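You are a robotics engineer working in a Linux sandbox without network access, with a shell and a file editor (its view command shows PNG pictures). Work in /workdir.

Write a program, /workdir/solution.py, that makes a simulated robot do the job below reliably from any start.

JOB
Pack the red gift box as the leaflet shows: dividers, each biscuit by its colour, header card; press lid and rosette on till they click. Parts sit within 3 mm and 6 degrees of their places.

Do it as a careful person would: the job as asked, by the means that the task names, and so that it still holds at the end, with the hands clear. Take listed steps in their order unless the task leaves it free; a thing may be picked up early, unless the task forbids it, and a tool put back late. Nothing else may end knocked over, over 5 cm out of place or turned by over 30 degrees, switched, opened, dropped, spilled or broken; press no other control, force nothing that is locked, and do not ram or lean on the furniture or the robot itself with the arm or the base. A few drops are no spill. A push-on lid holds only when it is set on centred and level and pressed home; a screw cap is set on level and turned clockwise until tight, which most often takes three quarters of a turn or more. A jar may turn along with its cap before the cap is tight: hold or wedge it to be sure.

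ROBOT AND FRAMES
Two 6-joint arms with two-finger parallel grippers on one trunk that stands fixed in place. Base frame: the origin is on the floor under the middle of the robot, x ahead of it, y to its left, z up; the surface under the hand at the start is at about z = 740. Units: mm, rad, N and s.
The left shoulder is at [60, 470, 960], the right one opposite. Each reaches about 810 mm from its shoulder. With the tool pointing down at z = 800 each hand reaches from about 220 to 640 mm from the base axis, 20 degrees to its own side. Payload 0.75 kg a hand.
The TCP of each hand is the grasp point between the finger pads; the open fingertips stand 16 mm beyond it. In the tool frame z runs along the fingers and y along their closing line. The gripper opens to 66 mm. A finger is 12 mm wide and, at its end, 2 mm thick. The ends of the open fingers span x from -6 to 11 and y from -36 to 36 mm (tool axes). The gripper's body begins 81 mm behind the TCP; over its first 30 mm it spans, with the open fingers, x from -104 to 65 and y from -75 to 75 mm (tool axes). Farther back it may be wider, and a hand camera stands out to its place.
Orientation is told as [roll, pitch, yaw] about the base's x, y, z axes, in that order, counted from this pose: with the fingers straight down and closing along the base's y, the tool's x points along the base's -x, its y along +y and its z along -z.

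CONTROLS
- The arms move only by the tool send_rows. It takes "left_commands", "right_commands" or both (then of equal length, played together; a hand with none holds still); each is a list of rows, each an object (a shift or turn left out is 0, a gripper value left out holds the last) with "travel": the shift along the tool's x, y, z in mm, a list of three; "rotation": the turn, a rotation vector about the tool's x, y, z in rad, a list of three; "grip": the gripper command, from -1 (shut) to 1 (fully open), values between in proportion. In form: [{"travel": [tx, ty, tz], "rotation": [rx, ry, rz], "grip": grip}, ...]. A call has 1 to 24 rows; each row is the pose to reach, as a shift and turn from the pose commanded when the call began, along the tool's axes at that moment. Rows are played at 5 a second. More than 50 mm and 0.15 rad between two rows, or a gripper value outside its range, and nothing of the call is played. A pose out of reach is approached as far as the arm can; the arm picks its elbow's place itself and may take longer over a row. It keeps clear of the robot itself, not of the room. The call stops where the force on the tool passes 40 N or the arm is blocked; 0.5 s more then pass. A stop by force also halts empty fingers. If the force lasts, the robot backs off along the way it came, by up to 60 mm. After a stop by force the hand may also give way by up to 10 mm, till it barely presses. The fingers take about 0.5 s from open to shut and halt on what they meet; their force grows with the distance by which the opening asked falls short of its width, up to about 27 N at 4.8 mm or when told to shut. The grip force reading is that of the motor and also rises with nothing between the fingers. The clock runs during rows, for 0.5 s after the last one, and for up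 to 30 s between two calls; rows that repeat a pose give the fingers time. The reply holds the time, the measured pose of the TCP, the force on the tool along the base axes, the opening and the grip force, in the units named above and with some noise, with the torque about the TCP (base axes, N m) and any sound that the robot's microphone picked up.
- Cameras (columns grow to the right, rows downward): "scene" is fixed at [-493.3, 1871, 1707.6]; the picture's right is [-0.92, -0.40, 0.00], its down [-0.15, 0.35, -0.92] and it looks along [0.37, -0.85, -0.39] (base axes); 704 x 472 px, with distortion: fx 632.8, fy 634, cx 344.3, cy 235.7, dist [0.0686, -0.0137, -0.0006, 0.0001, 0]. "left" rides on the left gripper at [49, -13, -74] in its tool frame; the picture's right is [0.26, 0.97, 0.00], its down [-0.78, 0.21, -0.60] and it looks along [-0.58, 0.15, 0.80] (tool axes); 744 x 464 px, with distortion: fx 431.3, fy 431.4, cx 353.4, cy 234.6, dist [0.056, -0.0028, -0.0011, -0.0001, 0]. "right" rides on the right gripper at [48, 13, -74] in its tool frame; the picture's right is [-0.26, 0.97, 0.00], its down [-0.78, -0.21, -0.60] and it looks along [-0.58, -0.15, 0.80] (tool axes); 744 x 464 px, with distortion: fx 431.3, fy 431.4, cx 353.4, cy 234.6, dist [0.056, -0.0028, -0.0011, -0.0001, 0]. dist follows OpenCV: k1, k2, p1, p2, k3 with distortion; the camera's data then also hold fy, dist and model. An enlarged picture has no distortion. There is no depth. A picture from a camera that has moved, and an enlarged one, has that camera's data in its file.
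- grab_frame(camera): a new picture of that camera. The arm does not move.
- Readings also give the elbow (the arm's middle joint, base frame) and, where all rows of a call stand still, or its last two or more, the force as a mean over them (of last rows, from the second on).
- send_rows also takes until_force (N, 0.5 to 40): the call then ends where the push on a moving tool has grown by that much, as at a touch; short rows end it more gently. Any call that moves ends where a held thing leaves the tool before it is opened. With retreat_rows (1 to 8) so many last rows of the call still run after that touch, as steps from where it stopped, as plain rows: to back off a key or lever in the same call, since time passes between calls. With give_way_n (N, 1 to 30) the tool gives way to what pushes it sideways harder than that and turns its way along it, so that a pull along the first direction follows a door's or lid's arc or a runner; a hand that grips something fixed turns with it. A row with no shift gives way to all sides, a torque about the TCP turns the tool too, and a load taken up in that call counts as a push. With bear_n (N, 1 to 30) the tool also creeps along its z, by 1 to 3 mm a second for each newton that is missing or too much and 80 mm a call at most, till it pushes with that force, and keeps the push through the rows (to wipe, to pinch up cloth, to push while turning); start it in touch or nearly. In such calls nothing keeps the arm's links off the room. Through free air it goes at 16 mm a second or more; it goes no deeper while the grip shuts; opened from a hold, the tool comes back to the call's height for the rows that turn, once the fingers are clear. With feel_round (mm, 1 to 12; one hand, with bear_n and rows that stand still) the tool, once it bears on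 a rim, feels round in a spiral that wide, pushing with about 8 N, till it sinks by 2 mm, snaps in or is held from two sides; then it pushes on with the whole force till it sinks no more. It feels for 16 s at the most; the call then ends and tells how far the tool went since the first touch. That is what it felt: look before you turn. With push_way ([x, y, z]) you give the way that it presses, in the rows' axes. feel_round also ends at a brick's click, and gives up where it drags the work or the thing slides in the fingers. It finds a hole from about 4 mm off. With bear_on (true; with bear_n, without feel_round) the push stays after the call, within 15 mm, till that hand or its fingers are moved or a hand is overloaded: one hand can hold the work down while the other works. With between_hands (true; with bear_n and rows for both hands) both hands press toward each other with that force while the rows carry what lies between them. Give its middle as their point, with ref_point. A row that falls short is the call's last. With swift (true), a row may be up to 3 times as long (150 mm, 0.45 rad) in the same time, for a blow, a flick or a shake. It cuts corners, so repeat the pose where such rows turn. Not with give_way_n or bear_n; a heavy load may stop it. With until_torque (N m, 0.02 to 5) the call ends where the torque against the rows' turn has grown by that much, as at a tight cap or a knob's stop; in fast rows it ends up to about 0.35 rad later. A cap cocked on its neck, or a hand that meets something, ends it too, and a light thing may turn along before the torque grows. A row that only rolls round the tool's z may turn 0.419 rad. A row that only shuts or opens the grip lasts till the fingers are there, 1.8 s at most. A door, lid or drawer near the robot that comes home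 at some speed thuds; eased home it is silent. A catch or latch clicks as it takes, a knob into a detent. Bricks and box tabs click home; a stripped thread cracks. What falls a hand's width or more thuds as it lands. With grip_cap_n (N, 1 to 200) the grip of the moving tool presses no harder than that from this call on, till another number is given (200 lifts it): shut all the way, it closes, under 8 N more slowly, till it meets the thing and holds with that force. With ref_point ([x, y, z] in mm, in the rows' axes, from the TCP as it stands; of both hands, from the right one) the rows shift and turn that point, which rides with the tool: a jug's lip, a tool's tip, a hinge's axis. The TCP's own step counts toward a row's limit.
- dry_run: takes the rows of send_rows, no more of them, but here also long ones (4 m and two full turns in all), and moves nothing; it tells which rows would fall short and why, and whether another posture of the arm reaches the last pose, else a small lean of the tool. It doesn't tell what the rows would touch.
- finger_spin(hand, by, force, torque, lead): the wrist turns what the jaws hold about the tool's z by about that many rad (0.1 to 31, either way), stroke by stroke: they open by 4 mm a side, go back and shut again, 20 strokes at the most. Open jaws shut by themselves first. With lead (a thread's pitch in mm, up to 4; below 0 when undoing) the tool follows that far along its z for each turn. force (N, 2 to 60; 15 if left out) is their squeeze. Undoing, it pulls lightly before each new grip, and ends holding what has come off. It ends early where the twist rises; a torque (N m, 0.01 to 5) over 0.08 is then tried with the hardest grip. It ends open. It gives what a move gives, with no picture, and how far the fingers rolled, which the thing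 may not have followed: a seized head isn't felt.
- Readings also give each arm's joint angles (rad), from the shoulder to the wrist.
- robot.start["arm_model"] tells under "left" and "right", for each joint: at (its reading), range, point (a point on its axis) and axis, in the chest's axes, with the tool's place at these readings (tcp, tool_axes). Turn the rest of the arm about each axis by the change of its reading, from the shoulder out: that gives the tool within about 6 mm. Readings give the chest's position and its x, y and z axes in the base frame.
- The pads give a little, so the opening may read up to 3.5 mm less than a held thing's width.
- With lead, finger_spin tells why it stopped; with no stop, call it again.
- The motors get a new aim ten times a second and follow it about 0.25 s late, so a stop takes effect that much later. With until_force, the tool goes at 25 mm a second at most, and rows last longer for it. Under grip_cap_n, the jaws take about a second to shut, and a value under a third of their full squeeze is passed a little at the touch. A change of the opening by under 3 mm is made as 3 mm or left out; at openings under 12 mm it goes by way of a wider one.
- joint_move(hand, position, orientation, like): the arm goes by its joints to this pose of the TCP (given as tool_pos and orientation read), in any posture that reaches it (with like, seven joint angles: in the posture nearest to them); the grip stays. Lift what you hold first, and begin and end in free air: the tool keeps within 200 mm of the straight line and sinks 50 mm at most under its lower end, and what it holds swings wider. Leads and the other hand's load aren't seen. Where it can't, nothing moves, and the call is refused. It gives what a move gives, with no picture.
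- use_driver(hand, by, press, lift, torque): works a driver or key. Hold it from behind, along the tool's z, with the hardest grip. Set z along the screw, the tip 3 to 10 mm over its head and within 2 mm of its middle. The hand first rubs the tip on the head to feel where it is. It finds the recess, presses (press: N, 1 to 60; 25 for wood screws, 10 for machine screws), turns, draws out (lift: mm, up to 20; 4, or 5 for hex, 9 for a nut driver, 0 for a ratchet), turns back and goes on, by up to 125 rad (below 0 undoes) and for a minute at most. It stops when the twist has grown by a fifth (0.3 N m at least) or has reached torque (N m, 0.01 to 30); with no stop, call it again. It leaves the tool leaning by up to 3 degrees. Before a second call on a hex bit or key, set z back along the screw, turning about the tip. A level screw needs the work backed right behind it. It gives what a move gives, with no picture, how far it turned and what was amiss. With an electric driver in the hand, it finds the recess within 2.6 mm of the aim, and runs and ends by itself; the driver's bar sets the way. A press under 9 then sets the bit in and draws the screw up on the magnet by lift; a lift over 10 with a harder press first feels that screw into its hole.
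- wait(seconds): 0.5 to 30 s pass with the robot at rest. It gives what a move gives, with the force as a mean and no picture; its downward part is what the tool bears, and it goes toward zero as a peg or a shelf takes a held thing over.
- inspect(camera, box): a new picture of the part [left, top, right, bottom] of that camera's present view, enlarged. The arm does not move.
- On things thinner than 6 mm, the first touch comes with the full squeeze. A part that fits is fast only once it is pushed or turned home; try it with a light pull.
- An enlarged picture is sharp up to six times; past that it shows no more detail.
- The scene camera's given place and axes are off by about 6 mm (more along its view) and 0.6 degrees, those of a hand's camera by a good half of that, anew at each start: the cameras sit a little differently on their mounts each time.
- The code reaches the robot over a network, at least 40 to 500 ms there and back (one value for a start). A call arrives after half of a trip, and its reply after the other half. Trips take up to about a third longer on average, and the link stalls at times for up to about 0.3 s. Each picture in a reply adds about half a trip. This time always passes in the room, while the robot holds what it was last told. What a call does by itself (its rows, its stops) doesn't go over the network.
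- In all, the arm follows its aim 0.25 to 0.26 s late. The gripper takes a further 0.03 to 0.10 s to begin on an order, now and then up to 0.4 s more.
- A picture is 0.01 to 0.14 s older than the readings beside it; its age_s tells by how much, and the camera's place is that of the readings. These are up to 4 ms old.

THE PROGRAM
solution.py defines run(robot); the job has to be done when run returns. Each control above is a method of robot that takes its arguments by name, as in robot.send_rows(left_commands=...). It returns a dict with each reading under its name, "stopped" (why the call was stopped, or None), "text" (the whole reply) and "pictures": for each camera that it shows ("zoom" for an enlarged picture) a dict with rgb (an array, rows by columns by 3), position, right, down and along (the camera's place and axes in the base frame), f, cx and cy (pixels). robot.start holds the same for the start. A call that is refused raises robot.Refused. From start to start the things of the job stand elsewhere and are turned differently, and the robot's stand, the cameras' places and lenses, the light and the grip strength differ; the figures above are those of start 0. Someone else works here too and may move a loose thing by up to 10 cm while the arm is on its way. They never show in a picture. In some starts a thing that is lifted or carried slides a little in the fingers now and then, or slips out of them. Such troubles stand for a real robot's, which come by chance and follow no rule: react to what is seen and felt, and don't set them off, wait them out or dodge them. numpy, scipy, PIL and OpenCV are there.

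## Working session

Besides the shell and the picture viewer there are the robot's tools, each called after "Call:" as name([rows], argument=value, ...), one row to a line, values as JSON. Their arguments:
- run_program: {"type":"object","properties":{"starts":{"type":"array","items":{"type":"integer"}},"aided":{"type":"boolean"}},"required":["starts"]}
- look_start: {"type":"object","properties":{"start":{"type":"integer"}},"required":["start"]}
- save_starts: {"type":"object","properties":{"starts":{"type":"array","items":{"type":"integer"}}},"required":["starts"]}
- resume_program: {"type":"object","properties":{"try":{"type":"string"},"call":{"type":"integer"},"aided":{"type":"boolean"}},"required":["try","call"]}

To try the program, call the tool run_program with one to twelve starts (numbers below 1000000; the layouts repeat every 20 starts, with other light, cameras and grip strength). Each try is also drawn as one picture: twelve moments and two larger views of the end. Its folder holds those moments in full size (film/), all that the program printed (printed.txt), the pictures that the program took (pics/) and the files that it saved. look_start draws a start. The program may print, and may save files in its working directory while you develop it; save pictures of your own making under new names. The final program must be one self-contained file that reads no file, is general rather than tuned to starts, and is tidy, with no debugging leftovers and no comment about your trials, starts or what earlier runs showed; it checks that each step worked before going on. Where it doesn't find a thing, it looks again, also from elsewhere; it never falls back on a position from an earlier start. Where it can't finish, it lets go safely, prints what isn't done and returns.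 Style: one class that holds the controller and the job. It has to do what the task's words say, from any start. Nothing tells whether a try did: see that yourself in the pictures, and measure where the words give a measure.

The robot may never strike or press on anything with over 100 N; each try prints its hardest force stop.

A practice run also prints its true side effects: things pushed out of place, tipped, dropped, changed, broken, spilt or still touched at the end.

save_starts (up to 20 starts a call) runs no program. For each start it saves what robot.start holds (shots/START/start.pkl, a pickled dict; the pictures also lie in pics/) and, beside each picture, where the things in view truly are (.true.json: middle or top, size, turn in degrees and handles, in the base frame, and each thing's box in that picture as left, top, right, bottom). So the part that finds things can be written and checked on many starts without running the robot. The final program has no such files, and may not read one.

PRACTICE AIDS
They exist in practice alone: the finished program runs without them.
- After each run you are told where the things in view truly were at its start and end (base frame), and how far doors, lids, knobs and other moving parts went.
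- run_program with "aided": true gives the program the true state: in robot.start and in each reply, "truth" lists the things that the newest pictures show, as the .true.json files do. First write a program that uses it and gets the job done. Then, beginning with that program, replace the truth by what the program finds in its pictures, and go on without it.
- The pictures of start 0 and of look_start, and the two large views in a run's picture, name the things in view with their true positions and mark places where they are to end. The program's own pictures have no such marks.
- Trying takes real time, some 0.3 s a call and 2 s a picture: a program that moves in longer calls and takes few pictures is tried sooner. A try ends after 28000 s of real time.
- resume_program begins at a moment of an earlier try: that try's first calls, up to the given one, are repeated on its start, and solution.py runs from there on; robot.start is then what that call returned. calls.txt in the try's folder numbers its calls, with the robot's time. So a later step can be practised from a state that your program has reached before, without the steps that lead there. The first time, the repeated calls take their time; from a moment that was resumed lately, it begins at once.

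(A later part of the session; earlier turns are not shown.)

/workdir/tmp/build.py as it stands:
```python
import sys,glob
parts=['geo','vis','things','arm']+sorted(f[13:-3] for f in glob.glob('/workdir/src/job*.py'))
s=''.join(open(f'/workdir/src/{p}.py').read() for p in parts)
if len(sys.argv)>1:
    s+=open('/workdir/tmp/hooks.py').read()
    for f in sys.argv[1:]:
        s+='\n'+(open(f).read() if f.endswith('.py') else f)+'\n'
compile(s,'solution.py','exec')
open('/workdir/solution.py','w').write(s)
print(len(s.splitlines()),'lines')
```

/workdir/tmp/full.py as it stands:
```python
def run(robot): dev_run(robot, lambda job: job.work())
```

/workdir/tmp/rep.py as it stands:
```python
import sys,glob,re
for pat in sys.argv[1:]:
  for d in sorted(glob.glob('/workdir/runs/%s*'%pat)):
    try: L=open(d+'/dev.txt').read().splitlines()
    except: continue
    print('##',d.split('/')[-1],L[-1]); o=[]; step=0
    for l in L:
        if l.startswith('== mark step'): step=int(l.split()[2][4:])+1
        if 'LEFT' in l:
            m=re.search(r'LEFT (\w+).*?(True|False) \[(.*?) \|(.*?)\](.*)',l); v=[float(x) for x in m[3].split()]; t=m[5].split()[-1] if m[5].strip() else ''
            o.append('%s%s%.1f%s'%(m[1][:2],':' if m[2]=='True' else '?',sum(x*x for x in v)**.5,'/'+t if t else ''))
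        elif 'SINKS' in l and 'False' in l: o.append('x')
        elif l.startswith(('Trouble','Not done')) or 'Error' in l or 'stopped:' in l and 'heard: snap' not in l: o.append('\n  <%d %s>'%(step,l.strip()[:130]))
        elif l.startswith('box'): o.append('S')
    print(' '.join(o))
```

```bash
cd /workdir && python tmp/build.py tmp/full.py && (python -m pyflakes solution.py 2>&1 | head -20); cat tmp/off.py; nproc; free -g
```

```text
1856 lines
python3.13: No module named pyflakes
# offline helpers: load a dev run
import subprocess,glob,json
_p=['geo','vis','things','arm']+sorted(f[13:-3] for f in glob.glob('/workdir/src/job*.py'))
exec(compile(''.join(open(f'/workdir/src/{p}.py').read() for p in _p)+open('/workdir/tmp/hooks.py').read(),'lib','exec'))
_d=open('/workdir/tmp/dev.py').read()
exec(_d[_d.index('def sheet'):_d.index('def views_of')]); exec(_d[_d.index('def ortho'):_d.index('def box_model')])
def load(run):
    V,M=pickle.load(open(f'/workdir/runs/{run}/log.pkl','rb')); return V,M
def job_at(blob):
    job=GiftBoxPacker.__new__(GiftBoxPacker); restore(job,blob); job.album=[]; return job
def get_view(run,d,job):
    rgb=cv2.imread(f'/workdir/runs/{run}/view_%03d.png'%d['n'])[:,:,::-1].astype(np.float32)*np.float32(d['balance']); rgb=np.minimum(rgb,np.float32(255*min(d['balance'])))
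    v=Record(rgb=rgb,free=free_of_robot(rgb),focal=d['focal'],centre=d['centre'],arm=getattr(job,d['arm']),joints=d['joints'],gap=d['gap'],n=d['n'],camera=d['camera'])
    return v
def move_to(job,v):
    r={}
    for a in job.arms:
        T=forward(a,v.joints if a is v.arm else a.joints); r[a.name+'_tool_pos']=T[:3,3]; r[a.name+'_orientation']=Rotation.from_matrix(T[:3,:3]@DOWN).as_euler('xyz'); r[a.name+'_finger_gap']=v.gap if a is v.arm else a.gap
    job.take(r); v.camera=job.camera(v)
def album(run,first=4):
    V,M=load(run); job=job_at(V[4]['state']); out=[]; seen={'left':0,'right':0}; q=DEV.quiet; DEV.quiet=True
    for d in V[4:]:
        v=get_view(run,d,job); move_to(job,v)
        if d['n']==4: job.box_guess=spot_box([v])[0]
        seen[d['arm']]+=job.sight_box(v,(25,16,10,6,3,1.5,1) if seen[d['arm']]<3 else (12,8,4,2,1)); v.camera=job.camera(v); out.append(v)
    st=job.state.copy()
    for a in job.arms: st[a.flex]=0
    for v in out: v.camera=job.camera(v,st)
    DEV.quiet=q
    return job,[v for v in out if v.n>=first],V
def up(im): return np.clip(im,0,255).astype(np.uint8).transpose(1,0,2)[::-1,::-1,::-1].copy()
2
               total        used        free      shared  buff/cache   available
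Mem:               3           0           3           0           0           3
Swap:              0           0           0
```

Call:
run_program(starts=[20,26,27,18,3], aided=true)

```text
start 20: the program ran to its end; ended at 1742 s after 917 calls; force stops 1, the hardest at 40 N; side effects: none; picture: runs/031_start20/film.png
truly, at the start (base frame, mm): long divider middle [364.0, -300.0, 762.0], turned -90.0 degrees; long divider middle [396.0, -300.0, 762.0], turned -90.0 degrees; short divider middle [268.0, -300.0, 762.0], turned -90.0 degrees; short divider middle [300.0, -300.0, 762.0], turned -90.0 degrees; short divider middle [332.0, -300.0, 762.0], turned -90.0 degrees; iced biscuit middle [391.0, 292.0, 752.0], turned -143.0 degrees; iced biscuit middle [314.0, 166.0, 752.0], turned -48.0 degrees; iced biscuit middle [318.0, 232.0, 752.0], turned -31.0 degrees; iced biscuit middle [331.0, 367.0, 752.0], turned 30.0 degrees; iced biscuit middle [387.0, 227.0, 752.0], turned 22.0 degrees; iced biscuit middle [397.0, 358.0, 752.0], turned 159.0 degrees; iced biscuit middle [325.0, 298.0, 752.0], turned -50.0 degrees; iced biscuit middle [451.0, 220.0, 752.0], turned -97.0 degrees; iced biscuit middle [459.0, 284.0, 752.0], turned 123.0 degrees; iced biscuit middle [377.0, 158.0, 752.0], turned -117.0 degrees; iced biscuit middle [445.0, 152.0, 752.0], turned -125.0 degrees
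truly, at the end (base frame, mm): long divider middle [465.0, -55.0, 758.0], turned -90.0 degrees; long divider middle [417.0, -57.0, 758.0], turned -90.0 degrees; short divider middle [441.0, -104.0, 758.0], turned -177.0 degrees; short divider middle [441.0, -56.0, 758.0], turned -177.0 degrees; short divider middle [440.0, -8.0, 758.0], turned -178.0 degrees; iced biscuit middle [394.0, 16.0, 752.0], turned -158.0 degrees; iced biscuit middle [393.0, -33.0, 752.0], turned -48.0 degrees; iced biscuit middle [489.0, 18.0, 752.0], turned -30.0 degrees; iced biscuit middle [489.0, -31.0, 752.0], turned 120.0 degrees; iced biscuit middle [489.0, -126.0, 752.0], turned -23.0 degrees; iced biscuit middle [440.0, -31.0, 752.0], turned 129.0 degrees; iced biscuit middle [439.0, -79.0, 752.0], turned 60.0 degrees; iced biscuit middle [439.0, -126.0, 752.0], turned -7.0 degrees; iced biscuit middle [392.0, -81.0, 752.0], turned 91.0 degrees; iced biscuit middle [393.0, -128.0, 752.0], turned -28.0 degrees; iced biscuit middle [488.0, -76.0, 752.0], turned -50.0 degrees

start 26: the program ran to its end; ended at 2294 s after 1273 calls; force stops 2, the hardest at 40 N; side effects: none; picture: runs/031_start26/film.png
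truly, at the start (base frame, mm): long divider middle [464.0, -300.0, 762.0], turned -90.0 degrees; long divider middle [496.0, -300.0, 762.0], turned -90.0 degrees; short divider middle [368.0, -300.0, 762.0], turned -90.0 degrees; short divider middle [400.0, -300.0, 762.0], turned -90.0 degrees; short divider middle [432.0, -300.0, 762.0], turned -90.0 degrees; iced biscuit middle [472.0, 256.0, 752.0], turned -147.0 degrees; iced biscuit middle [386.0, 135.0, 752.0], turned -52.0 degrees; iced biscuit middle [394.0, 200.0, 752.0], turned -35.0 degrees; iced biscuit middle [416.0, 335.0, 752.0], turned 27.0 degrees; iced biscuit middle [463.0, 191.0, 752.0], turned 18.0 degrees; iced biscuit middle [481.0, 321.0, 752.0], turned 155.0 degrees; iced biscuit middle [406.0, 266.0, 752.0], turned -54.0 degrees; iced biscuit middle [526.0, 180.0, 752.0], turned -101.0 degrees; iced biscuit middle [538.0, 244.0, 752.0], turned 119.0 degrees; iced biscuit middle [448.0, 123.0, 752.0], turned -121.0 degrees; iced biscuit middle [515.0, 112.0, 752.0], turned -129.0 degrees
truly, at the end (base frame, mm): long divider middle [519.0, -54.0, 758.0], turned -90.0 degrees; long divider middle [568.0, -53.0, 758.0], turned -90.0 degrees; short divider middle [544.0, -53.0, 758.0], turned -179.0 degrees; short divider middle [544.0, -5.0, 758.0], turned 1.0 degrees; short divider middle [544.0, -101.0, 758.0], turned -179.0 degrees; iced biscuit middle [496.0, 18.0, 752.0], turned -161.0 degrees; iced biscuit middle [593.0, -124.0, 752.0], turned -66.0 degrees; iced biscuit middle [591.0, 20.0, 752.0], turned 40.0 degrees; iced biscuit middle [545.0, -76.0, 752.0], turned -47.0 degrees; iced biscuit middle [546.0, 20.0, 752.0], turned 3.0 degrees; iced biscuit middle [546.0, -27.0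, 752.0], turned -130.0 degrees; iced biscuit middle [590.0, -27.0, 752.0], turned 52.0 degrees; iced biscuit middle [544.0, -124.0, 752.0], turned -141.0 degrees; iced biscuit middle [496.0, -77.0, 752.0], turned 164.0 degrees; iced biscuit middle [495.0, -126.0, 752.0], turned 149.0 degrees; iced biscuit middle [594.0, -75.0, 752.0], turned -175.0 degrees

start 27: the program ran to its end; ended at 957 s after 553 calls; force stops 0; side effects: none; picture: runs/031_start27/film.png
truly, at the start (base frame, mm): long divider middle [414.0, -250.0, 762.0], turned -90.0 degrees; long divider middle [446.0, -250.0, 762.0], turned -90.0 degrees; short divider middle [318.0, -250.0, 762.0], turned -90.0 degrees; short divider middle [350.0, -250.0, 762.0], turned -90.0 degrees; short divider middle [382.0, -250.0, 762.0], turned -90.0 degrees; iced biscuit middle [501.0, 345.0, 752.0], turned -136.0 degrees; iced biscuit middle [440.0, 210.0, 752.0], turned -41.0 degrees; iced biscuit middle [436.0, 276.0, 752.0], turned -24.0 degrees; iced biscuit middle [431.0, 412.0, 752.0], turned 38.0 degrees; iced biscuit middle [506.0, 280.0, 752.0], turned 29.0 degrees; iced biscuit middle [498.0, 411.0, 752.0], turned 166.0 degrees; iced biscuit middle [435.0, 342.0, 752.0], turned -43.0 degrees; iced biscuit middle [569.0, 281.0, 752.0], turned -89.0 degrees; iced biscuit middle [569.0, 346.0, 752.0], turned 130.0 degrees; iced biscuit middle [504.0, 210.0, 752.0], turned -110.0 degrees; iced biscuit middle [572.0, 213.0, 752.0], turned -118.0 degrees
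truly, at the end (base frame, mm): long divider middle [497.0, -7.0, 745.0], turned -91.0 degrees; long divider middle [515.0, -6.0, 758.0], turned -92.0 degrees; short divider middle [318.0, -250.0, 762.0], turned -90.0 degrees; short divider middle [497.0, -6.0, 774.0], turned 180.0 degrees; short divider middle [493.0, 41.0, 760.0], turned -179.0 degrees; iced biscuit middle [501.0, 345.0, 752.0], turned -136.0 degrees; iced biscuit middle [440.0, 210.0, 752.0], turned -41.0 degrees; iced biscuit middle [436.0, 276.0, 752.0], turned -24.0 degrees; iced biscuit middle [431.0, 412.0, 752.0], turned 38.0 degrees; iced biscuit middle [506.0, 280.0, 752.0], turned 29.0 degrees; iced biscuit middle [498.0, 411.0, 752.0], turned 166.0 degrees; iced biscuit middle [435.0, 342.0, 752.0], turned -43.0 degrees; iced biscuit middle [569.0, 281.0, 752.0], turned -89.0 degrees; iced biscuit middle [569.0, 346.0, 752.0], turned 130.0 degrees; iced biscuit middle [504.0, 210.0, 752.0], turned -110.0 degrees; iced biscuit middle [572.0, 213.0, 752.0], turned -118.0 degrees

start 18: the program ran to its end; ended at 608 s after 335 calls; force stops 0; side effects: none; picture: runs/031_start18/film.png
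truly, at the start (base frame, mm): long divider middle [464.0, -250.0, 762.0], turned -90.0 degrees; long divider middle [496.0, -250.0, 762.0], turned -90.0 degrees; short divider middle [368.0, -250.0, 762.0], turned -90.0 degrees; short divider middle [400.0, -250.0, 762.0], turned -90.0 degrees; short divider middle [432.0, -250.0, 762.0], turned -90.0 degrees; iced biscuit middle [483.0, 343.0, 752.0], turned -128.0 degrees; iced biscuit middle [441.0, 201.0, 752.0], turned -33.0 degrees; iced biscuit middle [428.0, 266.0, 752.0], turned -16.0 degrees; iced biscuit middle [405.0, 400.0, 752.0], turned 45.0 degrees; iced biscuit middle [496.0, 279.0, 752.0], turned 37.0 degrees; iced biscuit middle [471.0, 408.0, 752.0], turned 174.0 degrees; iced biscuit middle [417.0, 331.0, 752.0], turned -35.0 degrees; iced biscuit middle [559.0, 289.0, 752.0], turned -82.0 degrees; iced biscuit middle [550.0, 353.0, 752.0], turned 138.0 degrees; iced biscuit middle [504.0, 209.0, 752.0], turned -103.0 degrees; iced biscuit middle [570.0, 221.0, 752.0], turned -110.0 degrees
truly, at the end (base frame, mm): long divider middle [517.0, -6.0, 758.0], turned -90.0 degrees; long divider middle [565.0, -6.0, 758.0], turned -90.0 degrees; short divider middle [368.0, -250.0, 762.0], turned -90.0 degrees; short divider middle [400.0, -250.0, 762.0], turned -90.0 degrees; short divider middle [542.0, -6.0, 758.0], turned -180.0 degrees; iced biscuit middle [483.0, 343.0, 752.0], turned -128.0 degrees; iced biscuit middle [441.0, 201.0, 752.0], turned -33.0 degrees; iced biscuit middle [428.0, 266.0, 752.0], turned -16.0 degrees; iced biscuit middle [405.0, 400.0, 752.0], turned 45.0 degrees; iced biscuit middle [496.0, 279.0, 752.0], turned 37.0 degrees; iced biscuit middle [471.0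, 408.0, 752.0], turned 174.0 degrees; iced biscuit middle [417.0, 331.0, 752.0], turned -35.0 degrees; iced biscuit middle [559.0, 289.0, 752.0], turned -82.0 degrees; iced biscuit middle [550.0, 353.0, 752.0], turned 138.0 degrees; iced biscuit middle [504.0, 209.0, 752.0], turned -103.0 degrees; iced biscuit middle [570.0, 221.0, 752.0], turned -110.0 degrees

start 3: the program ran to its end; ended at 1310 s after 745 calls; force stops 0; side effects: none; picture: runs/031_start3/film.png
truly, at the start (base frame, mm): long divider middle [364.0, -350.0, 762.0], turned -90.0 degrees; long divider middle [396.0, -350.0, 762.0], turned -90.0 degrees; short divider middle [268.0, -350.0, 762.0], turned -90.0 degrees; short divider middle [300.0, -350.0, 762.0], turned -90.0 degrees; short divider middle [332.0, -350.0, 762.0], turned -90.0 degrees; iced biscuit middle [381.0, 205.0, 752.0], turned -128.0 degrees; iced biscuit middle [339.0, 63.0, 752.0], turned -33.0 degrees; iced biscuit middle [326.0, 128.0, 752.0], turned -16.0 degrees; iced biscuit middle [303.0, 262.0, 752.0], turned 45.0 degrees; iced biscuit middle [394.0, 142.0, 752.0], turned 37.0 degrees; iced biscuit middle [369.0, 270.0, 752.0], turned 174.0 degrees; iced biscuit middle [316.0, 193.0, 752.0], turned -35.0 degrees; iced biscuit middle [457.0, 152.0, 752.0], turned -82.0 degrees; iced biscuit middle [448.0, 216.0, 752.0], turned 138.0 degrees; iced biscuit middle [403.0, 72.0, 752.0], turned -102.0 degrees; iced biscuit middle [469.0, 84.0, 752.0], turned -110.0 degrees
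truly, at the end (base frame, mm): long divider middle [466.0, -104.0, 758.0], turned -90.0 degrees; long divider middle [418.0, -104.0, 758.0], turned -90.0 degrees; short divider middle [442.0, -152.0, 758.0], turned -180.0 degrees; short divider middle [442.0, -56.0, 758.0], turned -180.0 degrees; short divider middle [442.0, -105.0, 758.0], turned -180.0 degrees; iced biscuit middle [395.0, -32.0, 752.0], turned -127.0 degrees; iced biscuit middle [394.0, -82.0, 752.0], turned -48.0 degrees; iced biscuit middle [393.0, -128.0, 752.0], turned -30.0 degrees; iced biscuit middle [443.0, -128.0, 752.0], turned -90.0 degrees; iced biscuit middle [490.0, -176.0, 752.0], turned -68.0 degrees; iced biscuit middle [490.0, -31.0, 752.0], turned 69.0 degrees; iced biscuit middle [490.0, -80.0, 752.0], turned -139.0 degrees; iced biscuit middle [491.0, -128.0, 752.0], turned -96.0 degrees; iced biscuit middle [442.0, -81.0, 752.0], turned 139.0 degrees; iced biscuit middle [394.0, -177.0, 752.0], turned -117.0 degrees; iced biscuit middle [444.0, -176.0, 752.0], turned 146.0 degrees
```

```bash
cd /workdir && python tmp/rep.py 031
```

```text
## 031_start18 calls 335 views 160 cpu 128
S lo:0.3 x x x x x 
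  <1 Trouble: the long divider does not go in> x x x x x 
  <1 Trouble: the long divider does not go in> lo:0.1 
  <2 Trouble: the short divider is not seen in the hand> 
  <2 Trouble: the short divider is not seen in the hand> 
  <2 Trouble: the short divider is not seen in the hand> 
  <2 Trouble: the short divider is not seen in the hand> 
  <2 Trouble: the short divider could not be set down> 
  <2 call 331 send_rows stopped: stopped in row 3 (right hand): the force on the tool changed by as much as was asked; the commanded po> 
  <2 Not done: short divider, short divider, short divider, brown biscuit, pink biscuit, green biscuit, white biscuit, pink biscuit, gr>
## 031_start20 calls 916 views 280 cpu 144
S lo:0.3 lo:0.3 
  <2 call 144 send_rows stopped: stopped in row 1 (right hand): the force on the tool passed its limit at 40 N (the readings are from a> sh:0.7/0.0 x x sh:1.8/0.1 x sh:0.4/0.2 br:2.5/1.5 pi:1.8/0.9 gr:1.2/1.0 wh:3.7/0.1 pi:2.0/47.0 gr:0.4/1.0 wh:0.6/1.4 br:1.7/1.6 gr:1.6/1.0 wh:1.5/1.1 br:1.5/4.1 S pi:0.9/0.9 x x x ca:1.9 li:0.8 
  <19 Trouble: 31 is not a number from 1 to 30> 
  <19 Trouble: the rosette is not seen in the hand> 
  <19 Trouble: the rosette is not seen in the hand> ro:2.1
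## 031_start26 calls 1272 views 399 cpu 183
S lo:0.4 lo:1.4 sh:1.2/0.4 sh:1.6/0.0 sh:1.3/0.8 br:0.6/0.9 pi:1.2/47.8 gr:0.2/1.1 wh:2.8/1.3 pi:1.9/1.8 gr:0.7/2.0 wh:0.5/1.4 
  <12 call 518 send_rows stopped: stopped in row 4 (right hand): the held thing left the tool; the commanded pose is now the measured on> 
  <12 Trouble: the biscuit is not between the fingers> S br:1.7/0.7 gr:1.3/0.9 wh:1.5/2.7 br:0.7/2.0 pi:1.3/0.1 ca:0.4 li:0.6 
  <19 Trouble: 31 is not a number from 1 to 30> x x x x x 
  <19 Trouble: the rosette does not click home> x x 
  <19 call 938 send_rows stopped: stopped in row 12 (right hand): the force on the tool passed its limit at 40 N (the readings are from > x x x 
  <19 Trouble: the rosette does not click home> 
  <19 call 970 send_rows stopped: stopped in row 6 (right hand): the force on the tool passed its limit at 40 N (the readings are from a> x 
  <19 Trouble: the rosette is not between the fingers> S S S S S S S S S 
  <19 Trouble: no rosette could be brought to its place> 
  <19 Not done: rosette>
## 031_start27 calls 553 views 254 cpu 175
S x x x lo:0.4 lo:0.4 sh:0.3/0.3 x x x x x 
  <2 Trouble: the short divider does not go in> x x x 
  <2 Trouble: the short divider is not seen in the hand> x x x x x 
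  <2 Trouble: the short divider does not go in> x sh:2.8 
  <3 Trouble: the short divider is not seen in the hand> 
  <3 Trouble: the short divider is not seen in the hand> 
  <3 Trouble: the short divider is not seen in the hand> 
  <3 Trouble: the short divider is not seen in the hand> 
  <3 Trouble: the short divider could not be set down> 
  <3 call 549 send_rows stopped: stopped in row 2 (right hand): the force on the tool changed by as much as was asked; the commanded po> 
  <3 Not done: short divider, short divider, brown biscuit, pink biscuit, green biscuit, white biscuit, pink biscuit, green biscuit, wh>
## 031_start3 calls 745 views 215 cpu 107
S lo:0.1 lo:1.2 sh:0.4/0.7 sh:0.5/0.3 sh:0.9/0.4 br:0.6/1.6 pi:1.3/1.5 gr:0.8/1.4 wh:0.4/0.7 pi:0.9/46.4 gr:0.8/0.8 wh:1.0/0.8 br:1.2/0.4 gr:1.1/1.0 wh:0.3/0.2 br:0.3/0.1 pi:0.7/0.3 ca:2.2 
  <18 Trouble: the lid is not where it was> S li:0.9 ro:3.0
```

View /workdir/runs/031_start3/film.png

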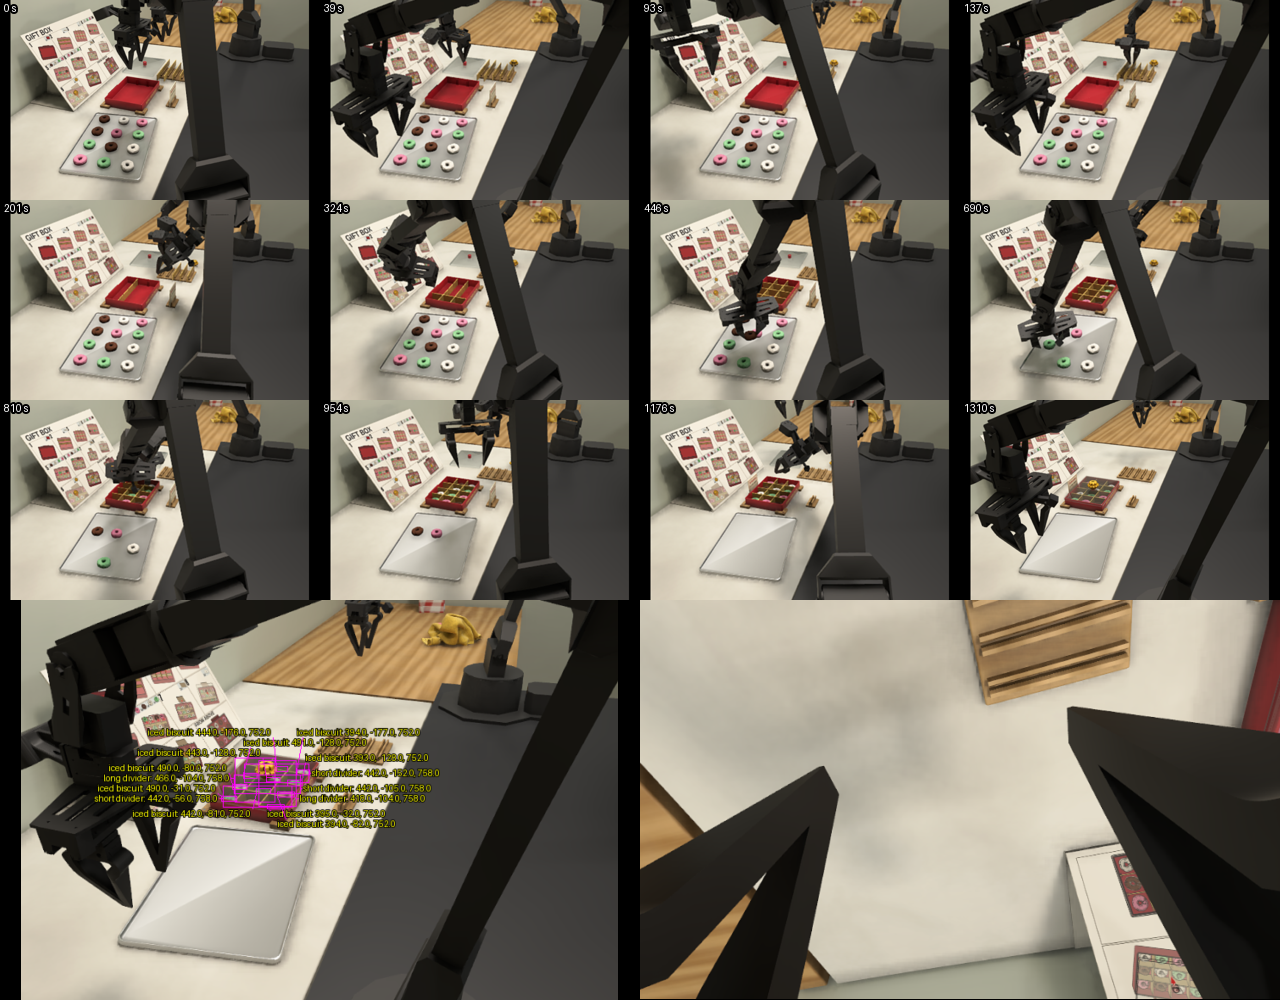

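```bash
cd /workdir && sed -n '/mark step16/,$p' runs/031_start3/dev.txt | cut -c1-200; echo; sed -n '/mark step18/,$p' runs/031_start20/dev.txt | cut -c1-200
```

```text
== mark step16 call 623 t 1089 view 181 cpu 87
PICK card None right cost 1.6 at [ 276.2 -102. ] offset -22.0 tilt 0.15 call 623 view 181
   sight True v181 146/146 rest 218/305 s9 101% in box [-159.5 0.8 42.7 | -0.0 0.7 0.8] 
   slide True [0.1 0.3 -1.7 | -0.2 0.1 0.3] [-1. -1. -2.] gap 16.2 call 632
   settle 0 True [0.1 0.3 -1.7 | -0.2 0.1 0.3]
   slide True [0.8 1.1 0.6 | -0.1 0.0 -0.1] [ 2.  3. -2.] gap 16.2 call 633
   settle 1 True [-0.0 -0.5 0.2 | -0.5 0.2 0.2]
   slide True [0.5 -1.1 -0.3 | -0.1 -0.1 -0.1] [-3. -4. -3.] gap 1.1 call 636
   sight True v183 224/218 rest 178/191 s4 103% in box [88.3 1.6 86.3 | 0.8 -0.2 0.1] in hand [-0.8 -0.1 0.3 | 0.0 -0.6 -0.0]
   slide True [0.3 -0.8 1.7 | 0.1 -0.3 0.2] [9. 5. 1.] gap 1.1 call 641
   settle 0 True [0.3 -0.8 1.7 | 0.1 -0.3 0.2]
   sight True v185 160/153 rest 154/157 s4 104% in box [87.5 -0.9 60.8 | 0.0 -0.2 0.3] in hand [-0.7 -0.1 0.1 | 0.0 -0.7 -0.0]
   settle 4 True [0.2 -0.4 0.2 | 0.0 -0.2 0.0]
   slide True [-0.4 -1.0 -2.1 | -0.1 0.0 0.1] [-11.  -8.  -2.] gap 1.1 call 649
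   sight True v187 132/124 rest 99/137 s3 107% in box [87.3 -0.7 45.8 | -0.1 -0.1 0.2] in hand [0.0 -0.2 0.3 | 0.1 -0.7 -0.1]
   SINKS 9 True height 6.9
   slide True [0.3 -1.0 2.1 | -0.0 -0.1 0.0] [-17. -11.  -2.] gap 1.1 call 652
   sight True v189 124/116 rest 117/129 s13 107% in box [87.8 -0.7 41.2 | -0.0 -0.2 0.2] in hand [1.5 -0.3 0.3 | 0.1 -0.9 -0.1]
   SINKS 0 True height 2.2
   slide True [0.4 -0.2 -4.1 | -0.1 0.1 -0.2] [14.  8.  0.] gap 16.2 call 656
   sight True v191 138/134 rest 134/154 s10 102% in box [89.4 -0.4 38.7 | -0.0 2.6 0.2] 
   LEFT card True [2.1 -0.4 -0.3 | -0.0 2.6 0.2] 
== mark step17 call 659 t 1155 view 193 cpu 94
PICK lid None right cost 1.1 at [ 512.45 -393.75] offset 0.0 tilt 0.15 call 659 view 193
   sight False v193 10/136 rest 0/0 s0 5% in box [69.4 -289.0 9.0 | 0.0 0.0 1.0] 
Trouble: the lid is not where it was
   slide True [1.4 1.3 0.1 | 0.0 -0.1 0.0] [ 2.  0. -1.] gap 65.9 call 663
box [ 443.17 -104.68] leaflet [162.04 -26.03] 0
long (419 -105 -0) long (467 -105 -0) short(443 -105 -90) short(443 -57 -90) short(443 -153 -90) card(530 -105 -0) brown(396 -33 -45) pink(444 -33 -45) brown(491 -128 45) green(442 -81 -45) pink(395 -
PICK lid None right cost 1.1 at [ 521.95 -486.25] offset 0.0 tilt 0.15 call 670 view 197
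   sight True v197 125/137 rest 0/0 s1 86% in box [77.5 -382.2 8.7 | -0.1 -0.1 5.3] 
   slide True [-0.4 0.8 -1.2 | 0.0 0.0 -0.2] [-1.  1. -0.] gap 33.8 call 675
   settle 0 True [-0.4 0.8 -1.2 | 0.0 0.0 -0.2]
   slide True [0.0 0.4 -1.2 | 0.0 0.0 -0.2] [-1. -0. -1.] gap 33.8 call 676
   settle 4 True [0.1 -0.3 -0.2 | -0.0 0.1 0.1]
   slide True [-0.0 1.0 -2.2 | -0.0 -0.0 0.2] [ 2. -0. -4.] gap 16.7 call 682
   slide True [1.4 0.8 2.1 | 0.1 -0.0 0.1] [ 3.  4. -0.] gap 16.7 call 687
   sight True v198 122/162 rest 258/422 s10 75% in box [1.4 0.7 59.0 | -0.0 0.2 -0.0] in hand [-0.5 -0.0 -0.6 | -0.0 -0.1 0.3]
   slide True [1.8 0.2 -0.2 | 0.1 -0.1 0.0] [ 4.  4. -3.] gap 16.7 call 690
   settle 1 True [-0.5 -0.7 -0.1 | -0.3 0.6 -0.3]
   sight True v200 93/151 rest 260/377 s13 47% in box [-0.4 -1.2 49.0 | -0.5 0.3 -0.2] in hand [-0.7 -0.0 -0.1 | 0.1 -0.6 0.2]
   settle 2 True [-0.2 0.4 0.5 | -0.3 0.4 0.2]
   slide True [1.3 1.0 3.9 | 0.2 -0.2 0.2] [4. 7. 6.] gap 16.7 call 696
   sight True v202 118/132 rest 291/360 s16 80% in box [0.8 0.5 37.8 | 0.0 -0.1 -0.0] in hand [-0.6 -0.1 -0.2 | 0.3 -0.1 0.1]
   SINKS -4 True height 0.4
   call 699 send_rows stopped: None | right joints allow a turn about the tool's z of: [2.443, -3.491] heard: snap
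   PRESS 1 [-4. -3. 16.]
   sight True v204 165/185 rest 410/465 s14 81% in box [0.3 -0.0 36.7 | 0.0 -0.0 0.1] 
   LEFT lid True [0.3 -0.0 -0.8 | 0.0 -0.0 0.1] 
== mark step18 call 705 t 1236 view 206 cpu 102
PICK rosette None right cost 1.2 at [ 286.63 -482.92] offset 0.0 tilt 0.00 call 705 view 206
   sight True v206 66/72 rest 0/0 s0 92% in box [-161.4 -380.0 12.9 | -0.0 -0.0 -0.1] 
   slide True [-1.5 -0.6 -0.4 | -0.0 0.4 0.0] [-1. -0. -2.] gap 59.7 call 710
   settle 1 True [-0.8 0.2 -0.3 | -0.0 0.3 0.0]
   slide True [-1.4 -0.4 -0.8 | -0.0 0.5 -0.1] [-0.  0. -6.] gap 59.7 call 712
   settle 2 True [-0.6 0.2 0.5 | 0.2 0.2 0.2]
   slide True [1.1 1.3 2.4 | -0.1 -0.3 -0.1] [-2. -1.  1.] gap 42.4 call 716
   slide True [-1.3 -0.3 0.7 | 0.0 -0.1 0.2] [-2. -3. -1.] gap 42.4 call 720
   sight True v207 68/92 rest 381/657 s6 69% in box [-0.8 0.2 77.3 | 0.6 -1.7 45.0] in hand [-0.6 0.2 0.6 | -0.1 -1.6 0.0]
   slide True [-1.9 -0.5 -0.2 | -0.2 0.0 0.0] [-10.  -9.  -3.] gap 42.4 call 723
   settle 2 True [-0.3 -0.3 -0.3 | 0.1 -0.2 0.0]
   sight True v209 74/94 rest 349/635 s7 73% in box [-0.2 -0.7 69.6 | 0.0 0.8 45.0] in hand [-0.8 0.0 1.3 | -0.5 -0.7 0.0]
   settle 4 True [-0.0 -0.3 -1.3 | -0.5 0.4 0.1]
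   slide True [1.2 1.8 8.3 | 0.4 -0.4 0.0] [2. 2. 7.] gap 42.1 call 732
   sight True v211 63/96 rest 325/566 s4 66% in box [1.3 1.7 56.1 | -0.9 2.0 45.0] in hand [-1.1 -0.1 0.9 | -0.5 2.1 0.0]
   SINKS -3 True height 6.4
   call 737 send_rows stopped: None | right joints allow a turn about the tool's z of: [2.967, -2.967] heard: snap
   PRESS 3 [-4. -4. 30.]
   sight True v213 57/85 rest 300/498 s10 68% in box [-0.4 -0.1 53.5 | 0.1 -0.1 45.0] 
   LEFT rosette True [-0.4 -0.1 3.0 | 0.1 -0.0 -0.0] 
== mark step19 call 743 t 1299 view 215 cpu 107
The box is packed.
calls 745 views 215 cpu 107

== mark step18 call 830 t 1572 view 260 cpu 131
PICK rosette None right cost 1.4 at [ 433.89 -480.  ] offset 0.0 tilt 0.15 call 830 view 260
   sight True v260 58/61 rest 0/0 s0 96% in box [-19.7 -428.6 13.0 | -0.1 -0.0 -0.5] 
   slide True [0.3 -0.1 -1.4 | -0.0 0.1 -0.0] [-4. -0. -2.] gap 60.0 call 835
   settle 0 True [0.3 -0.1 -1.4 | -0.0 0.1 -0.0]
   slide True [0.4 0.3 1.0 | -0.1 -0.2 0.3] [-0. -2. -2.] gap 60.0 call 836
   settle 0 True [0.4 0.3 1.0 | -0.1 -0.2 0.3]
   slide True [4.2 -0.3 3.7 | -0.0 -0.9 0.1] [ 1.  0. -1.] gap 42.9 call 838
   slide True [0.9 0.8 1.7 | 0.2 -0.3 -0.0] [-5. -7. -2.] gap 42.9 call 841
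   sight True v261 84/112 rest 423/719 s13 73% in box [0.4 2.7 79.5 | 1.7 -3.1 44.8] in hand [0.9 0.1 1.4 | -0.6 -3.0 0.0]
   slide True [1.6 0.8 2.6 | 0.2 -0.3 0.0] [4. 4. 1.] gap 42.9 call 844
   settle 1 True [-0.4 0.8 1.5 | 0.1 0.2 0.3]
   sight True v263 81/104 rest 393/638 s8 78% in box [0.7 0.6 71.7 | 1.4 -0.6 45.4] in hand [0.5 0.2 1.8 | -1.4 -4.0 0.1]
   settle 5 True [0.3 -0.1 1.1 | 0.4 -0.3 0.1]
   slide True [0.5 0.4 7.9 | 0.4 -0.3 0.2] [-11. -11.   2.] gap 42.9 call 853
   sight True v265 63/93 rest 377/643 s13 69% in box [-0.1 0.2 55.0 | 1.3 -1.9 45.6] in hand [0.7 0.1 2.0 | -1.6 -5.7 0.1]
   SINKS -3 True height 5.5
Trouble: 31 is not a number from 1 to 30
   slide True [0.2 -2.4 -3.5 | -0.4 0.2 -0.1] [-4. -3. -3.] gap 39.7 call 863
   sight False v267 42/118 rest 316/609 s72 35% in box [0.2 -2.5 74.0 | -0.3 0.3 44.9] in hand [0.7 0.0 2.0 | -1.6 -5.7 0.1]
Trouble: the rosette is not seen in the hand
   slide True [1.0 0.6 0.5 | 0.1 -0.1 0.1] [ 3.  2. -0.] gap 39.7 call 866
   slide True [-0.4 0.8 1.5 | -0.0 0.0 0.2] [-11. -12.  -3.] gap 39.7 call 870
   sight False v269 35/84 rest 345/637 s64 43% in box [-0.4 0.8 79.0 | 0.0 0.0 45.2] in hand [0.7 0.0 2.0 | -1.6 -5.7 0.1]
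Trouble: the rosette is not seen in the hand
   slide True [1.3 1.0 0.6 | 0.1 -0.2 0.0] [12. 13.  1.] gap 39.7 call 873
   slide True [-3.0 -0.1 -2.3 | 0.0 0.5 -0.1] [-5.  0. -2.] gap 39.7 call 876
   settle 2 True [0.3 -0.2 1.5 | 0.2 -0.6 0.2]
   slide True [0.8 -0.8 -0.0 | -0.1 -0.0 0.1] [ 4. -1. -0.] gap 39.7 call 879
   slide True [2.7 0.4 1.8 | 0.1 -0.3 0.1] [ 1.  1. -2.] gap 59.7 call 881
PICK rosette None right cost 7.5 at [ 433.89 -480.  ] offset 0.0 tilt 0.30 call 881 view 271
   sight True v271 56/56 rest 0/0 s1 102% in box [-19.6 -429.7 13.3 | 0.0 -0.3 -0.5] 
   slide True [-1.0 0.1 -1.5 | -0.1 0.3 0.0] [-3. -1. -5.] gap 59.7 call 886
   settle 1 True [-0.0 0.1 -1.0 | -0.0 0.0 -0.2]
   slide True [-0.8 0.5 -0.2 | 0.1 0.1 0.3] [ 3.  1. -3.] gap 59.7 call 888
   settle 1 True [0.4 0.5 0.0 | 0.2 -0.2 0.1]
   slide True [2.3 0.2 2.4 | -0.0 -0.2 -0.0] [5. 0. 0.] gap 41.8 call 891
   slide True [-1.1 0.0 0.5 | 0.1 0.2 0.1] [-4. -6. -1.] gap 41.8 call 895
   sight True v272 77/115 rest 336/715 s51 65% in box [2.5 4.5 76.9 | 3.2 -5.1 45.6] in hand [-0.8 -0.0 2.4 | -0.6 -5.7 0.0]
   slide True [-0.2 -0.1 2.0 | 0.1 -0.3 0.1] [-4. -3. -2.] gap 41.8 call 898
   settle 0 True [-0.2 -0.1 2.0 | 0.1 -0.3 0.1]
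   sight True v274 77/105 rest 310/638 s12 70% in box [0.1 1.2 73.1 | 0.7 -0.9 45.1] in hand [-0.7 -0.0 2.0 | -1.0 -6.4 0.1]
   settle 3 True [0.4 0.3 0.2 | 0.3 -0.4 0.2]
   slide True [0.4 0.9 7.8 | 0.5 -0.5 -0.3] [-12. -13.   0.] gap 41.8 call 904
   sight True v276 55/85 rest 273/563 s15 66% in box [1.6 1.4 55.4 | 1.4 -2.7 45.2] in hand [-1.1 0.1 1.8 | -1.1 -8.6 0.1]
   SINKS -3 True height 6.1
   call 908 send_rows stopped: None | right joints allow a turn about the tool's z of: [2.967, -2.967] heard: snap stops so far: 1, the hardest at 40 N
   PRESS 2 [-3. -3. 21.]
   sight True v278 57/85 rest 327/632 s7 60% in box [0.4 0.2 52.6 | 1.9 -0.9 45.0] 
   LEFT rosette True [0.4 0.2 2.1 | 2.0 -0.1 0.0] 
== mark step19 call 914 t 1730 view 280 cpu 143
The box is packed.
calls 916 views 280 cpu 144
```

```bash
cd /workdir && sed -n '/mark step16/,$p' runs/031_start26/dev.txt | cut -c1-200 | head -110; cat tmp/mg.py
```

```text
== mark step16 call 704 t 1279 view 193 cpu 91
PICK card None right cost 2.3 at [370.22 -56.25] offset -22.0 tilt 0.30 call 704 view 193
   sight True v193 145/146 rest 185/317 s5 100% in box [-158.9 1.7 43.1 | 0.0 1.0 0.1] 
   slide True [-1.2 -0.6 -0.5 | -0.0 0.1 0.3] [ 2.  4. -1.] gap 16.2 call 713
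   settle 1 True [0.2 -0.3 -0.9 | 0.3 -0.3 -0.0]
   slide True [-0.7 -1.6 -0.1 | -0.2 -0.0 0.1] [-3. -2. -2.] gap 16.2 call 715
   settle 1 True [0.0 -0.6 0.3 | 0.0 -0.2 0.1]
   slide True [-0.3 -1.8 0.4 | -0.1 0.1 0.0] [-3. -3. -3.] gap 1.3 call 718
   sight True v195 207/217 rest 219/295 s10 91% in box [75.2 -0.8 81.8 | -0.1 -20.7 -0.3] in hand [1.5 -0.0 -0.3 | 0.0 -0.0 -0.0]
   slide True [-1.5 -1.2 0.5 | 0.1 0.1 -0.1] [-14.  -9.  -3.] gap 1.3 call 723
   settle 2 True [-0.9 -0.9 1.0 | 0.1 -0.3 -0.0]
   sight True v197 148/135 rest 198/244 s4 107% in box [74.6 -0.6 57.6 | 0.1 -20.9 -0.2] in hand [1.6 -0.0 -0.2 | 0.0 -0.1 -0.0]
   settle 7 True [-0.1 -0.5 -4.2 | 0.3 -0.4 0.1]
   slide True [0.4 0.3 2.3 | 0.0 -0.1 0.2] [-15. -10.  -1.] gap 1.3 call 735
   sight True v199 126/113 rest 192/231 s6 105% in box [74.9 -0.2 48.9 | 0.2 -20.7 0.1] in hand [1.9 -0.1 -0.4 | 0.0 -0.2 -0.1]
   SINKS 9 True height 12.3
   slide True [-1.6 -0.5 -7.1 | -0.1 0.4 0.1] [19. 14. -2.] gap 16.2 call 739
   settle 5 True [0.3 0.5 -2.6 | 0.8 -0.7 0.2]
   slide True [-0.4 -0.5 -2.3 | -0.1 0.2 0.1] [ 8.  6. -2.] gap 16.2 call 745
   sight True v201 134/134 rest 167/213 s14 101% in box [87.6 -0.0 39.2 | -0.2 0.1 0.1] 
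   LEFT card True [0.3 -0.0 0.2 | -0.2 0.1 0.1] 
== mark step17 call 748 t 1359 view 203 cpu 98
PICK lid None right cost 2.0 at [ 634.97 -332.25] offset 0.0 tilt 0.45 call 748 view 203
   sight True v203 102/102 rest 0/0 s3 101% in box [96.5 -273.3 8.4 | -0.1 0.0 -22.0] 
   slide True [-2.1 -0.7 -3.1 | -0.0 0.2 -0.2] [-2. -1. -3.] gap 33.7 call 753
   settle 1 True [-0.3 -0.5 -1.2 | 0.2 -0.3 -0.2]
   slide True [-1.3 0.3 -0.5 | 0.1 0.0 0.1] [-6. -2. -1.] gap 33.7 call 755
   settle 1 True [-0.4 0.5 -0.6 | 0.3 -0.3 0.2]
   slide True [-1.2 -0.4 -1.3 | 0.0 0.1 -0.0] [-1. -0. -1.] gap 16.8 call 758
   slide True [0.6 -0.5 -1.9 | -0.2 0.1 -0.2] [ 5.  4. -2.] gap 16.8 call 762
   sight True v204 133/228 rest 270/460 s17 52% in box [2.2 -1.3 54.7 | -0.4 0.7 -0.8] in hand [-1.8 -0.2 0.5 | 0.1 0.2 0.7]
   slide True [0.1 1.1 -0.6 | 0.1 -0.0 -0.0] [ 9.  9. -2.] gap 16.8 call 765
   settle 1 True [-1.0 -0.4 -1.9 | -0.3 0.2 -0.2]
   sight True v206 149/253 rest 261/459 s10 50% in box [-1.5 -0.7 48.2 | 0.3 1.2 0.1] in hand [-1.6 -0.0 0.1 | -1.0 0.8 0.7]
   settle 4 True [-0.2 -0.2 0.1 | -0.1 0.3 0.0]
   slide True [1.3 1.4 5.3 | 0.6 -0.4 -0.3] [-6. -6.  1.] gap 16.8 call 773
   sight True v208 156/228 rest 230/433 s5 62% in box [0.4 0.7 38.5 | -0.3 0.3 -0.7] in hand [-1.5 -0.1 0.3 | -0.6 1.9 0.7]
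   SINKS -4 True height 1.9
   call 777 send_rows stopped: None | right joints allow a turn about the tool's z of: [2.618, -3.316] heard: snap
   PRESS 2 [-18. -16.  23.]
   sight True v210 163/233 rest 334/508 s10 58% in box [0.5 0.1 37.1 | -0.2 0.0 -0.2] 
   LEFT lid True [0.5 0.1 -0.4 | -0.2 0.0 -0.2] 
== mark step18 call 783 t 1424 view 212 cpu 103
PICK rosette None right cost 2.9 at [ 387.47 -445.5 ] offset 0.0 tilt 0.30 call 783 view 212
   sight True v212 46/47 rest 0/0 s0 101% in box [-150.5 -386.6 12.9 | 0.0 -0.1 30.0] 
   slide True [-0.1 -0.3 -2.0 | 0.1 0.2 0.3] [ 5. -0. -3.] gap 59.7 call 788
   settle 0 True [-0.1 -0.3 -2.0 | 0.1 0.2 0.3]
   slide True [-1.9 -0.2 -2.5 | -0.1 0.5 0.0] [-1.  1. -5.] gap 59.7 call 789
   settle 5 True [0.3 -0.3 -0.1 | 0.2 0.1 -0.2]
   slide True [2.2 0.0 2.0 | 0.0 -0.2 0.1] [4. 1. 0.] gap 42.6 call 796
   slide True [0.8 1.3 5.9 | 0.3 -0.3 -0.2] [-0. -2. -0.] gap 42.6 call 799
   sight True v213 89/113 rest 441/761 s6 75% in box [1.0 0.7 82.8 | -0.7 2.1 44.8] in hand [1.3 0.0 1.1 | -0.1 2.4 0.0]
   slide True [-0.1 0.6 -3.2 | -0.0 0.2 0.0] [-0.  1. -3.] gap 42.6 call 802
   settle 3 True [0.4 0.0 1.0 | -0.2 0.4 0.1]
   sight True v215 88/116 rest 393/714 s3 73% in box [0.0 0.2 71.2 | -0.2 1.9 45.2] in hand [1.6 0.1 1.3 | -0.6 3.7 0.0]
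   settle 3 True [0.1 -0.2 -1.1 | 0.2 -0.1 -0.1]
   slide True [0.3 1.3 6.7 | 0.4 -0.2 -0.2] [-14. -11.   1.] gap 42.2 call 811
   sight True v217 61/93 rest 297/606 s6 62% in box [0.1 0.4 54.2 | -1.1 3.0 44.9] in hand [1.3 0.1 1.4 | -0.6 7.4 0.1]
   SINKS -3 True height 5.0
Trouble: 31 is not a number from 1 to 30
   slide True [-0.8 0.0 0.3 | 0.1 0.0 -0.1] [-5. -5. -2.] gap 39.9 call 822
   sight True v219 54/118 rest 367/717 s25 38% in box [-0.3 0.8 83.3 | 2.1 -1.3 45.2] in hand [-0.8 0.1 -2.8 | -1.9 5.0 0.1]
   slide True [-1.1 1.0 1.0 | 0.1 -0.2 0.0] [ 6.  5. -0.] gap 39.9 call 825
   settle 1 True [0.2 0.4 1.3 | 0.2 -0.3 0.0]
   sight False v221 52/120 rest 307/691 s6 39% in box [0.3 0.4 71.8 | 0.1 -0.4 45.0] in hand [-0.8 0.0 -2.8 | -1.9 5.0 0.1]
   settle 0 True [0.3 0.4 1.3 | 0.2 -0.3 0.0]
   slide True [2.2 2.4 11.4 | 0.7 -0.8 0.2] [-0. -0.  5.] gap 39.9 call 829
   sight True v223 56/121 rest 315/669 s18 42% in box [-1.0 -0.4 63.4 | 0.8 -1.9 45.1] in hand [0.9 0.0 -8.3 | -1.9 4.1 0.1]
   SINKS -3 False height 13.7
   slide True [-0.5 -0.9 -0.8 | -0.1 0.1 -0.1] [ 2.  1. -1.] gap 39.9 call 832
   sight True v225 79/97 rest 341/695 s8 75% in box [-2.7 -2.5 92.2 | 1.7 -3.9 45.2] in hand [1.9 -0.0 -11.4 | -2.1 1.7 0.1]
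   slide True [-0.3 0.9 1.3 | 0.3 -0.4 -0.0] [ 8.  6. -0.] gap 39.9 call 835
   settle 0 True [-0.3 0.9 1.3 | 0.3 -0.4 -0.0]
   sight True v227 77/106 rest 304/680 s2 65% in box [-0.5 1.4 72.2 | 0.3 -0.5 44.9] in hand [1.7 0.2 -11.6 | -2.2 1.5 0.1]
   settle 2 True [-0.1 0.2 -0.3 | 0.1 -0.1 -0.1]
   slide True [1.3 2.3 11.0 | 0.6 -0.4 0.1] [-17. -14.   1.] gap 39.9 call 840
   sight True v229 82/112 rest 284/586 s4 64% in box [1.0 2.1 59.0 | 0.5 -1.2 45.2] in hand [1.7 0.2 -12.0 | -2.2 1.1 0.1]
   SINKS -3 False height 9.0
   slide True [-0.1 1.7 0.7 | 0.4 -0.2 0.2] [6. 4. 0.] gap 39.9 call 843
   sight True v231 73/117 rest 337/649 s16 62% in box [-0.6 2.1 89.4 | -1.9 2.9 45.1] in hand [3.4 0.2 -15.2 | -1.3 5.8 0.1]
   slide True [-0.8 -0.2 -2.9 | 0.1 0.3 0.1] [-7. -7. -2.] gap 39.9 call 846
   settle 1 True [-0.0 -0.2 -0.5 | 0.0 0.0 0.1]
   sight True v233 75/106 rest 293/650 s4 69% in box [-0.0 -0.3 70.1 | -1.0 -0.2 44.7] in hand [3.2 -0.1 -15.2 | -0.2 5.8 0.0]
   settle 6 True [0.4 0.3 -0.6 | -0.2 0.4 0.0]
   slide True [2.6 3.1 9.9 | 0.7 -0.8 -0.0] [-1.  0.  2.] gap 39.6 call 856
   sight True v235 75/98 rest 288/614 s28 70% in box [4.5 5.3 63.5 | -2.2 4.7 44.9] in hand [-2.3 0.3 -19.2 | -0.1 12.0 0.0]
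   SINKS -3 False height 15.0
   slide True [1.9 1.1 2.7 | 0.2 -0.3 0.1] [ 4.  4. -0.] gap 39.6 call 859
   sight True v237 73/99 rest 369/674 s8 65% in box [6.3 7.1 93.3 | -2.9 4.8 44.7] in hand [-2.2 0.8 -19.4 | 0.6 12.5 0.1]
   slide True [1.4 1.6 3.5 | 0.6 -0.7 0.1] [-1. -1. -1.] gap 39.6 call 862
   settle 7 True [1.2 0.8 3.0 | 0.3 -0.4 -0.0]
   sight True v239 81/106 rest 180/678 s7 76% in box [1.9 1.4 74.2 | -1.2 0.3 44.5] in hand [-1.9 1.3 -19.9 | 1.5 13.6 0.1]
   settle 7 False [1.9 1.1 3.2 | 0.0 0.0 -0.3]
   slide True [3.0 4.1 16.0 | 1.1 -1.1 0.0] [-11.  -8.   8.] gap 39.3 call 879
   sight True v241 74/103 rest 290/622 s5 60% in box [1.5 2.8 63.4 | 1.2 -3.0 44.9] in hand [-1.9 1.1 -19.7 | 1.5 12.1 0.1]
   SINKS -3 False height 14.1
   slide True [-0.4 -0.5 -1.1 | -0.1 -0.1 0.1] [ 9.  8. -0.] gap 39.3 call 882
   sight True v243 79/101 rest 345/665 s21 76% in box [3.5 2.8 89.3 | 0.8 -2.7 45.0] in hand [-1.2 0.4 -20.2 | 1.7 12.2 0.1]
   slide True [1.1 1.7 1.6 | 0.3 -0.4 0.1] [6. 5. 0.] gap 39.3 call 885
   settle 2 True [-0.6 0.4 2.3 | -0.3 0.2 0.3]
   sight True v245 82/108 rest 305/662 s4 72% in box [-0.9 0.0 71.7 | -1.2 1.7 45.1] in hand [-0.2 0.4 -19.2 | 2.1 13.9 0.0]
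   settle 2 True [-0.5 0.3 -0.1 | -0.3 0.4 0.0]
   slide True [2.9 2.8 14.3 | 0.7 -1.1 0.2] [-10.  -9.  10.] gap 38.9 call 892
   sight True v247 81/110 rest 257/597 s20 69% in box [-0.8 -0.0 61.6 | -0.2 -0.3 45.1] in hand [0.5 0.5 -19.2 | 2.0 14.9 0.1]
   SINKS -3 False height 11.3
   slide True [0.6 0.2 -2.5 | 0.0 -0.0 0.1] [ 8.  6. -1.] gap 38.9 call 895
Trouble: the rosette does not click home
   slide True [0.5 0.4 -1.4 | -0.1 0.2 -0.1] [2. 2. 0.] gap 38.9 call 896
   slide True [-1.1 -1.6 -8.6 | -0.8 0.7 -0.3] [ 1.  0. -4.] gap 38.9 call 899
   sight True v249 75/103 rest 334/580 s11 62% in box [0.1 1.4 68.8 | -1.6 0.1 44.0] in hand [-0.2 2.0 -18.1 | 3.6 14.3 0.2]
import sys,cv2,numpy as np,os
# mg.py cols width rundir n1 n2 ... (fit overlay if there is one; prefix v for the plain view)
cols,w,run=int(sys.argv[1]),int(sys.argv[2]),sys.argv[3]; o=[]
for a in sys.argv[4:]:
    plain=a[0]=='v'; a=a.lstrip('v'); r=[int(x) for x in a.split('-')]
    for n in range(r[0],r[-1]+1):
        f='runs/%s/fit_%03d.jpg'%(run,n)
        if os.path.exists(f) and not plain: im=cv2.imread(f)
        else:
            im=cv2.imread('runs/%s/view_%03d.png'%(run,n))
            if im is None: continue
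            im=im[::-1,::-1]
        im=cv2.resize(im,(w,int(w*.62)),interpolation=cv2.INTER_AREA); cv2.putText(im,str(n),(4,16),0,0.55,(255,128,0),2); o.append(im)
while len(o)%cols: o.append(o[0]*0)
cv2.imwrite('tmp/a.jpg',np.vstack([np.hstack(o[i:i+cols]) for i in range(0,len(o),cols)]),[1,88])
```

```bash
cd /workdir && python tmp/mg.py 3 520 031_start26 v212 v215-220 v229-230
```

```text
(no output)
```

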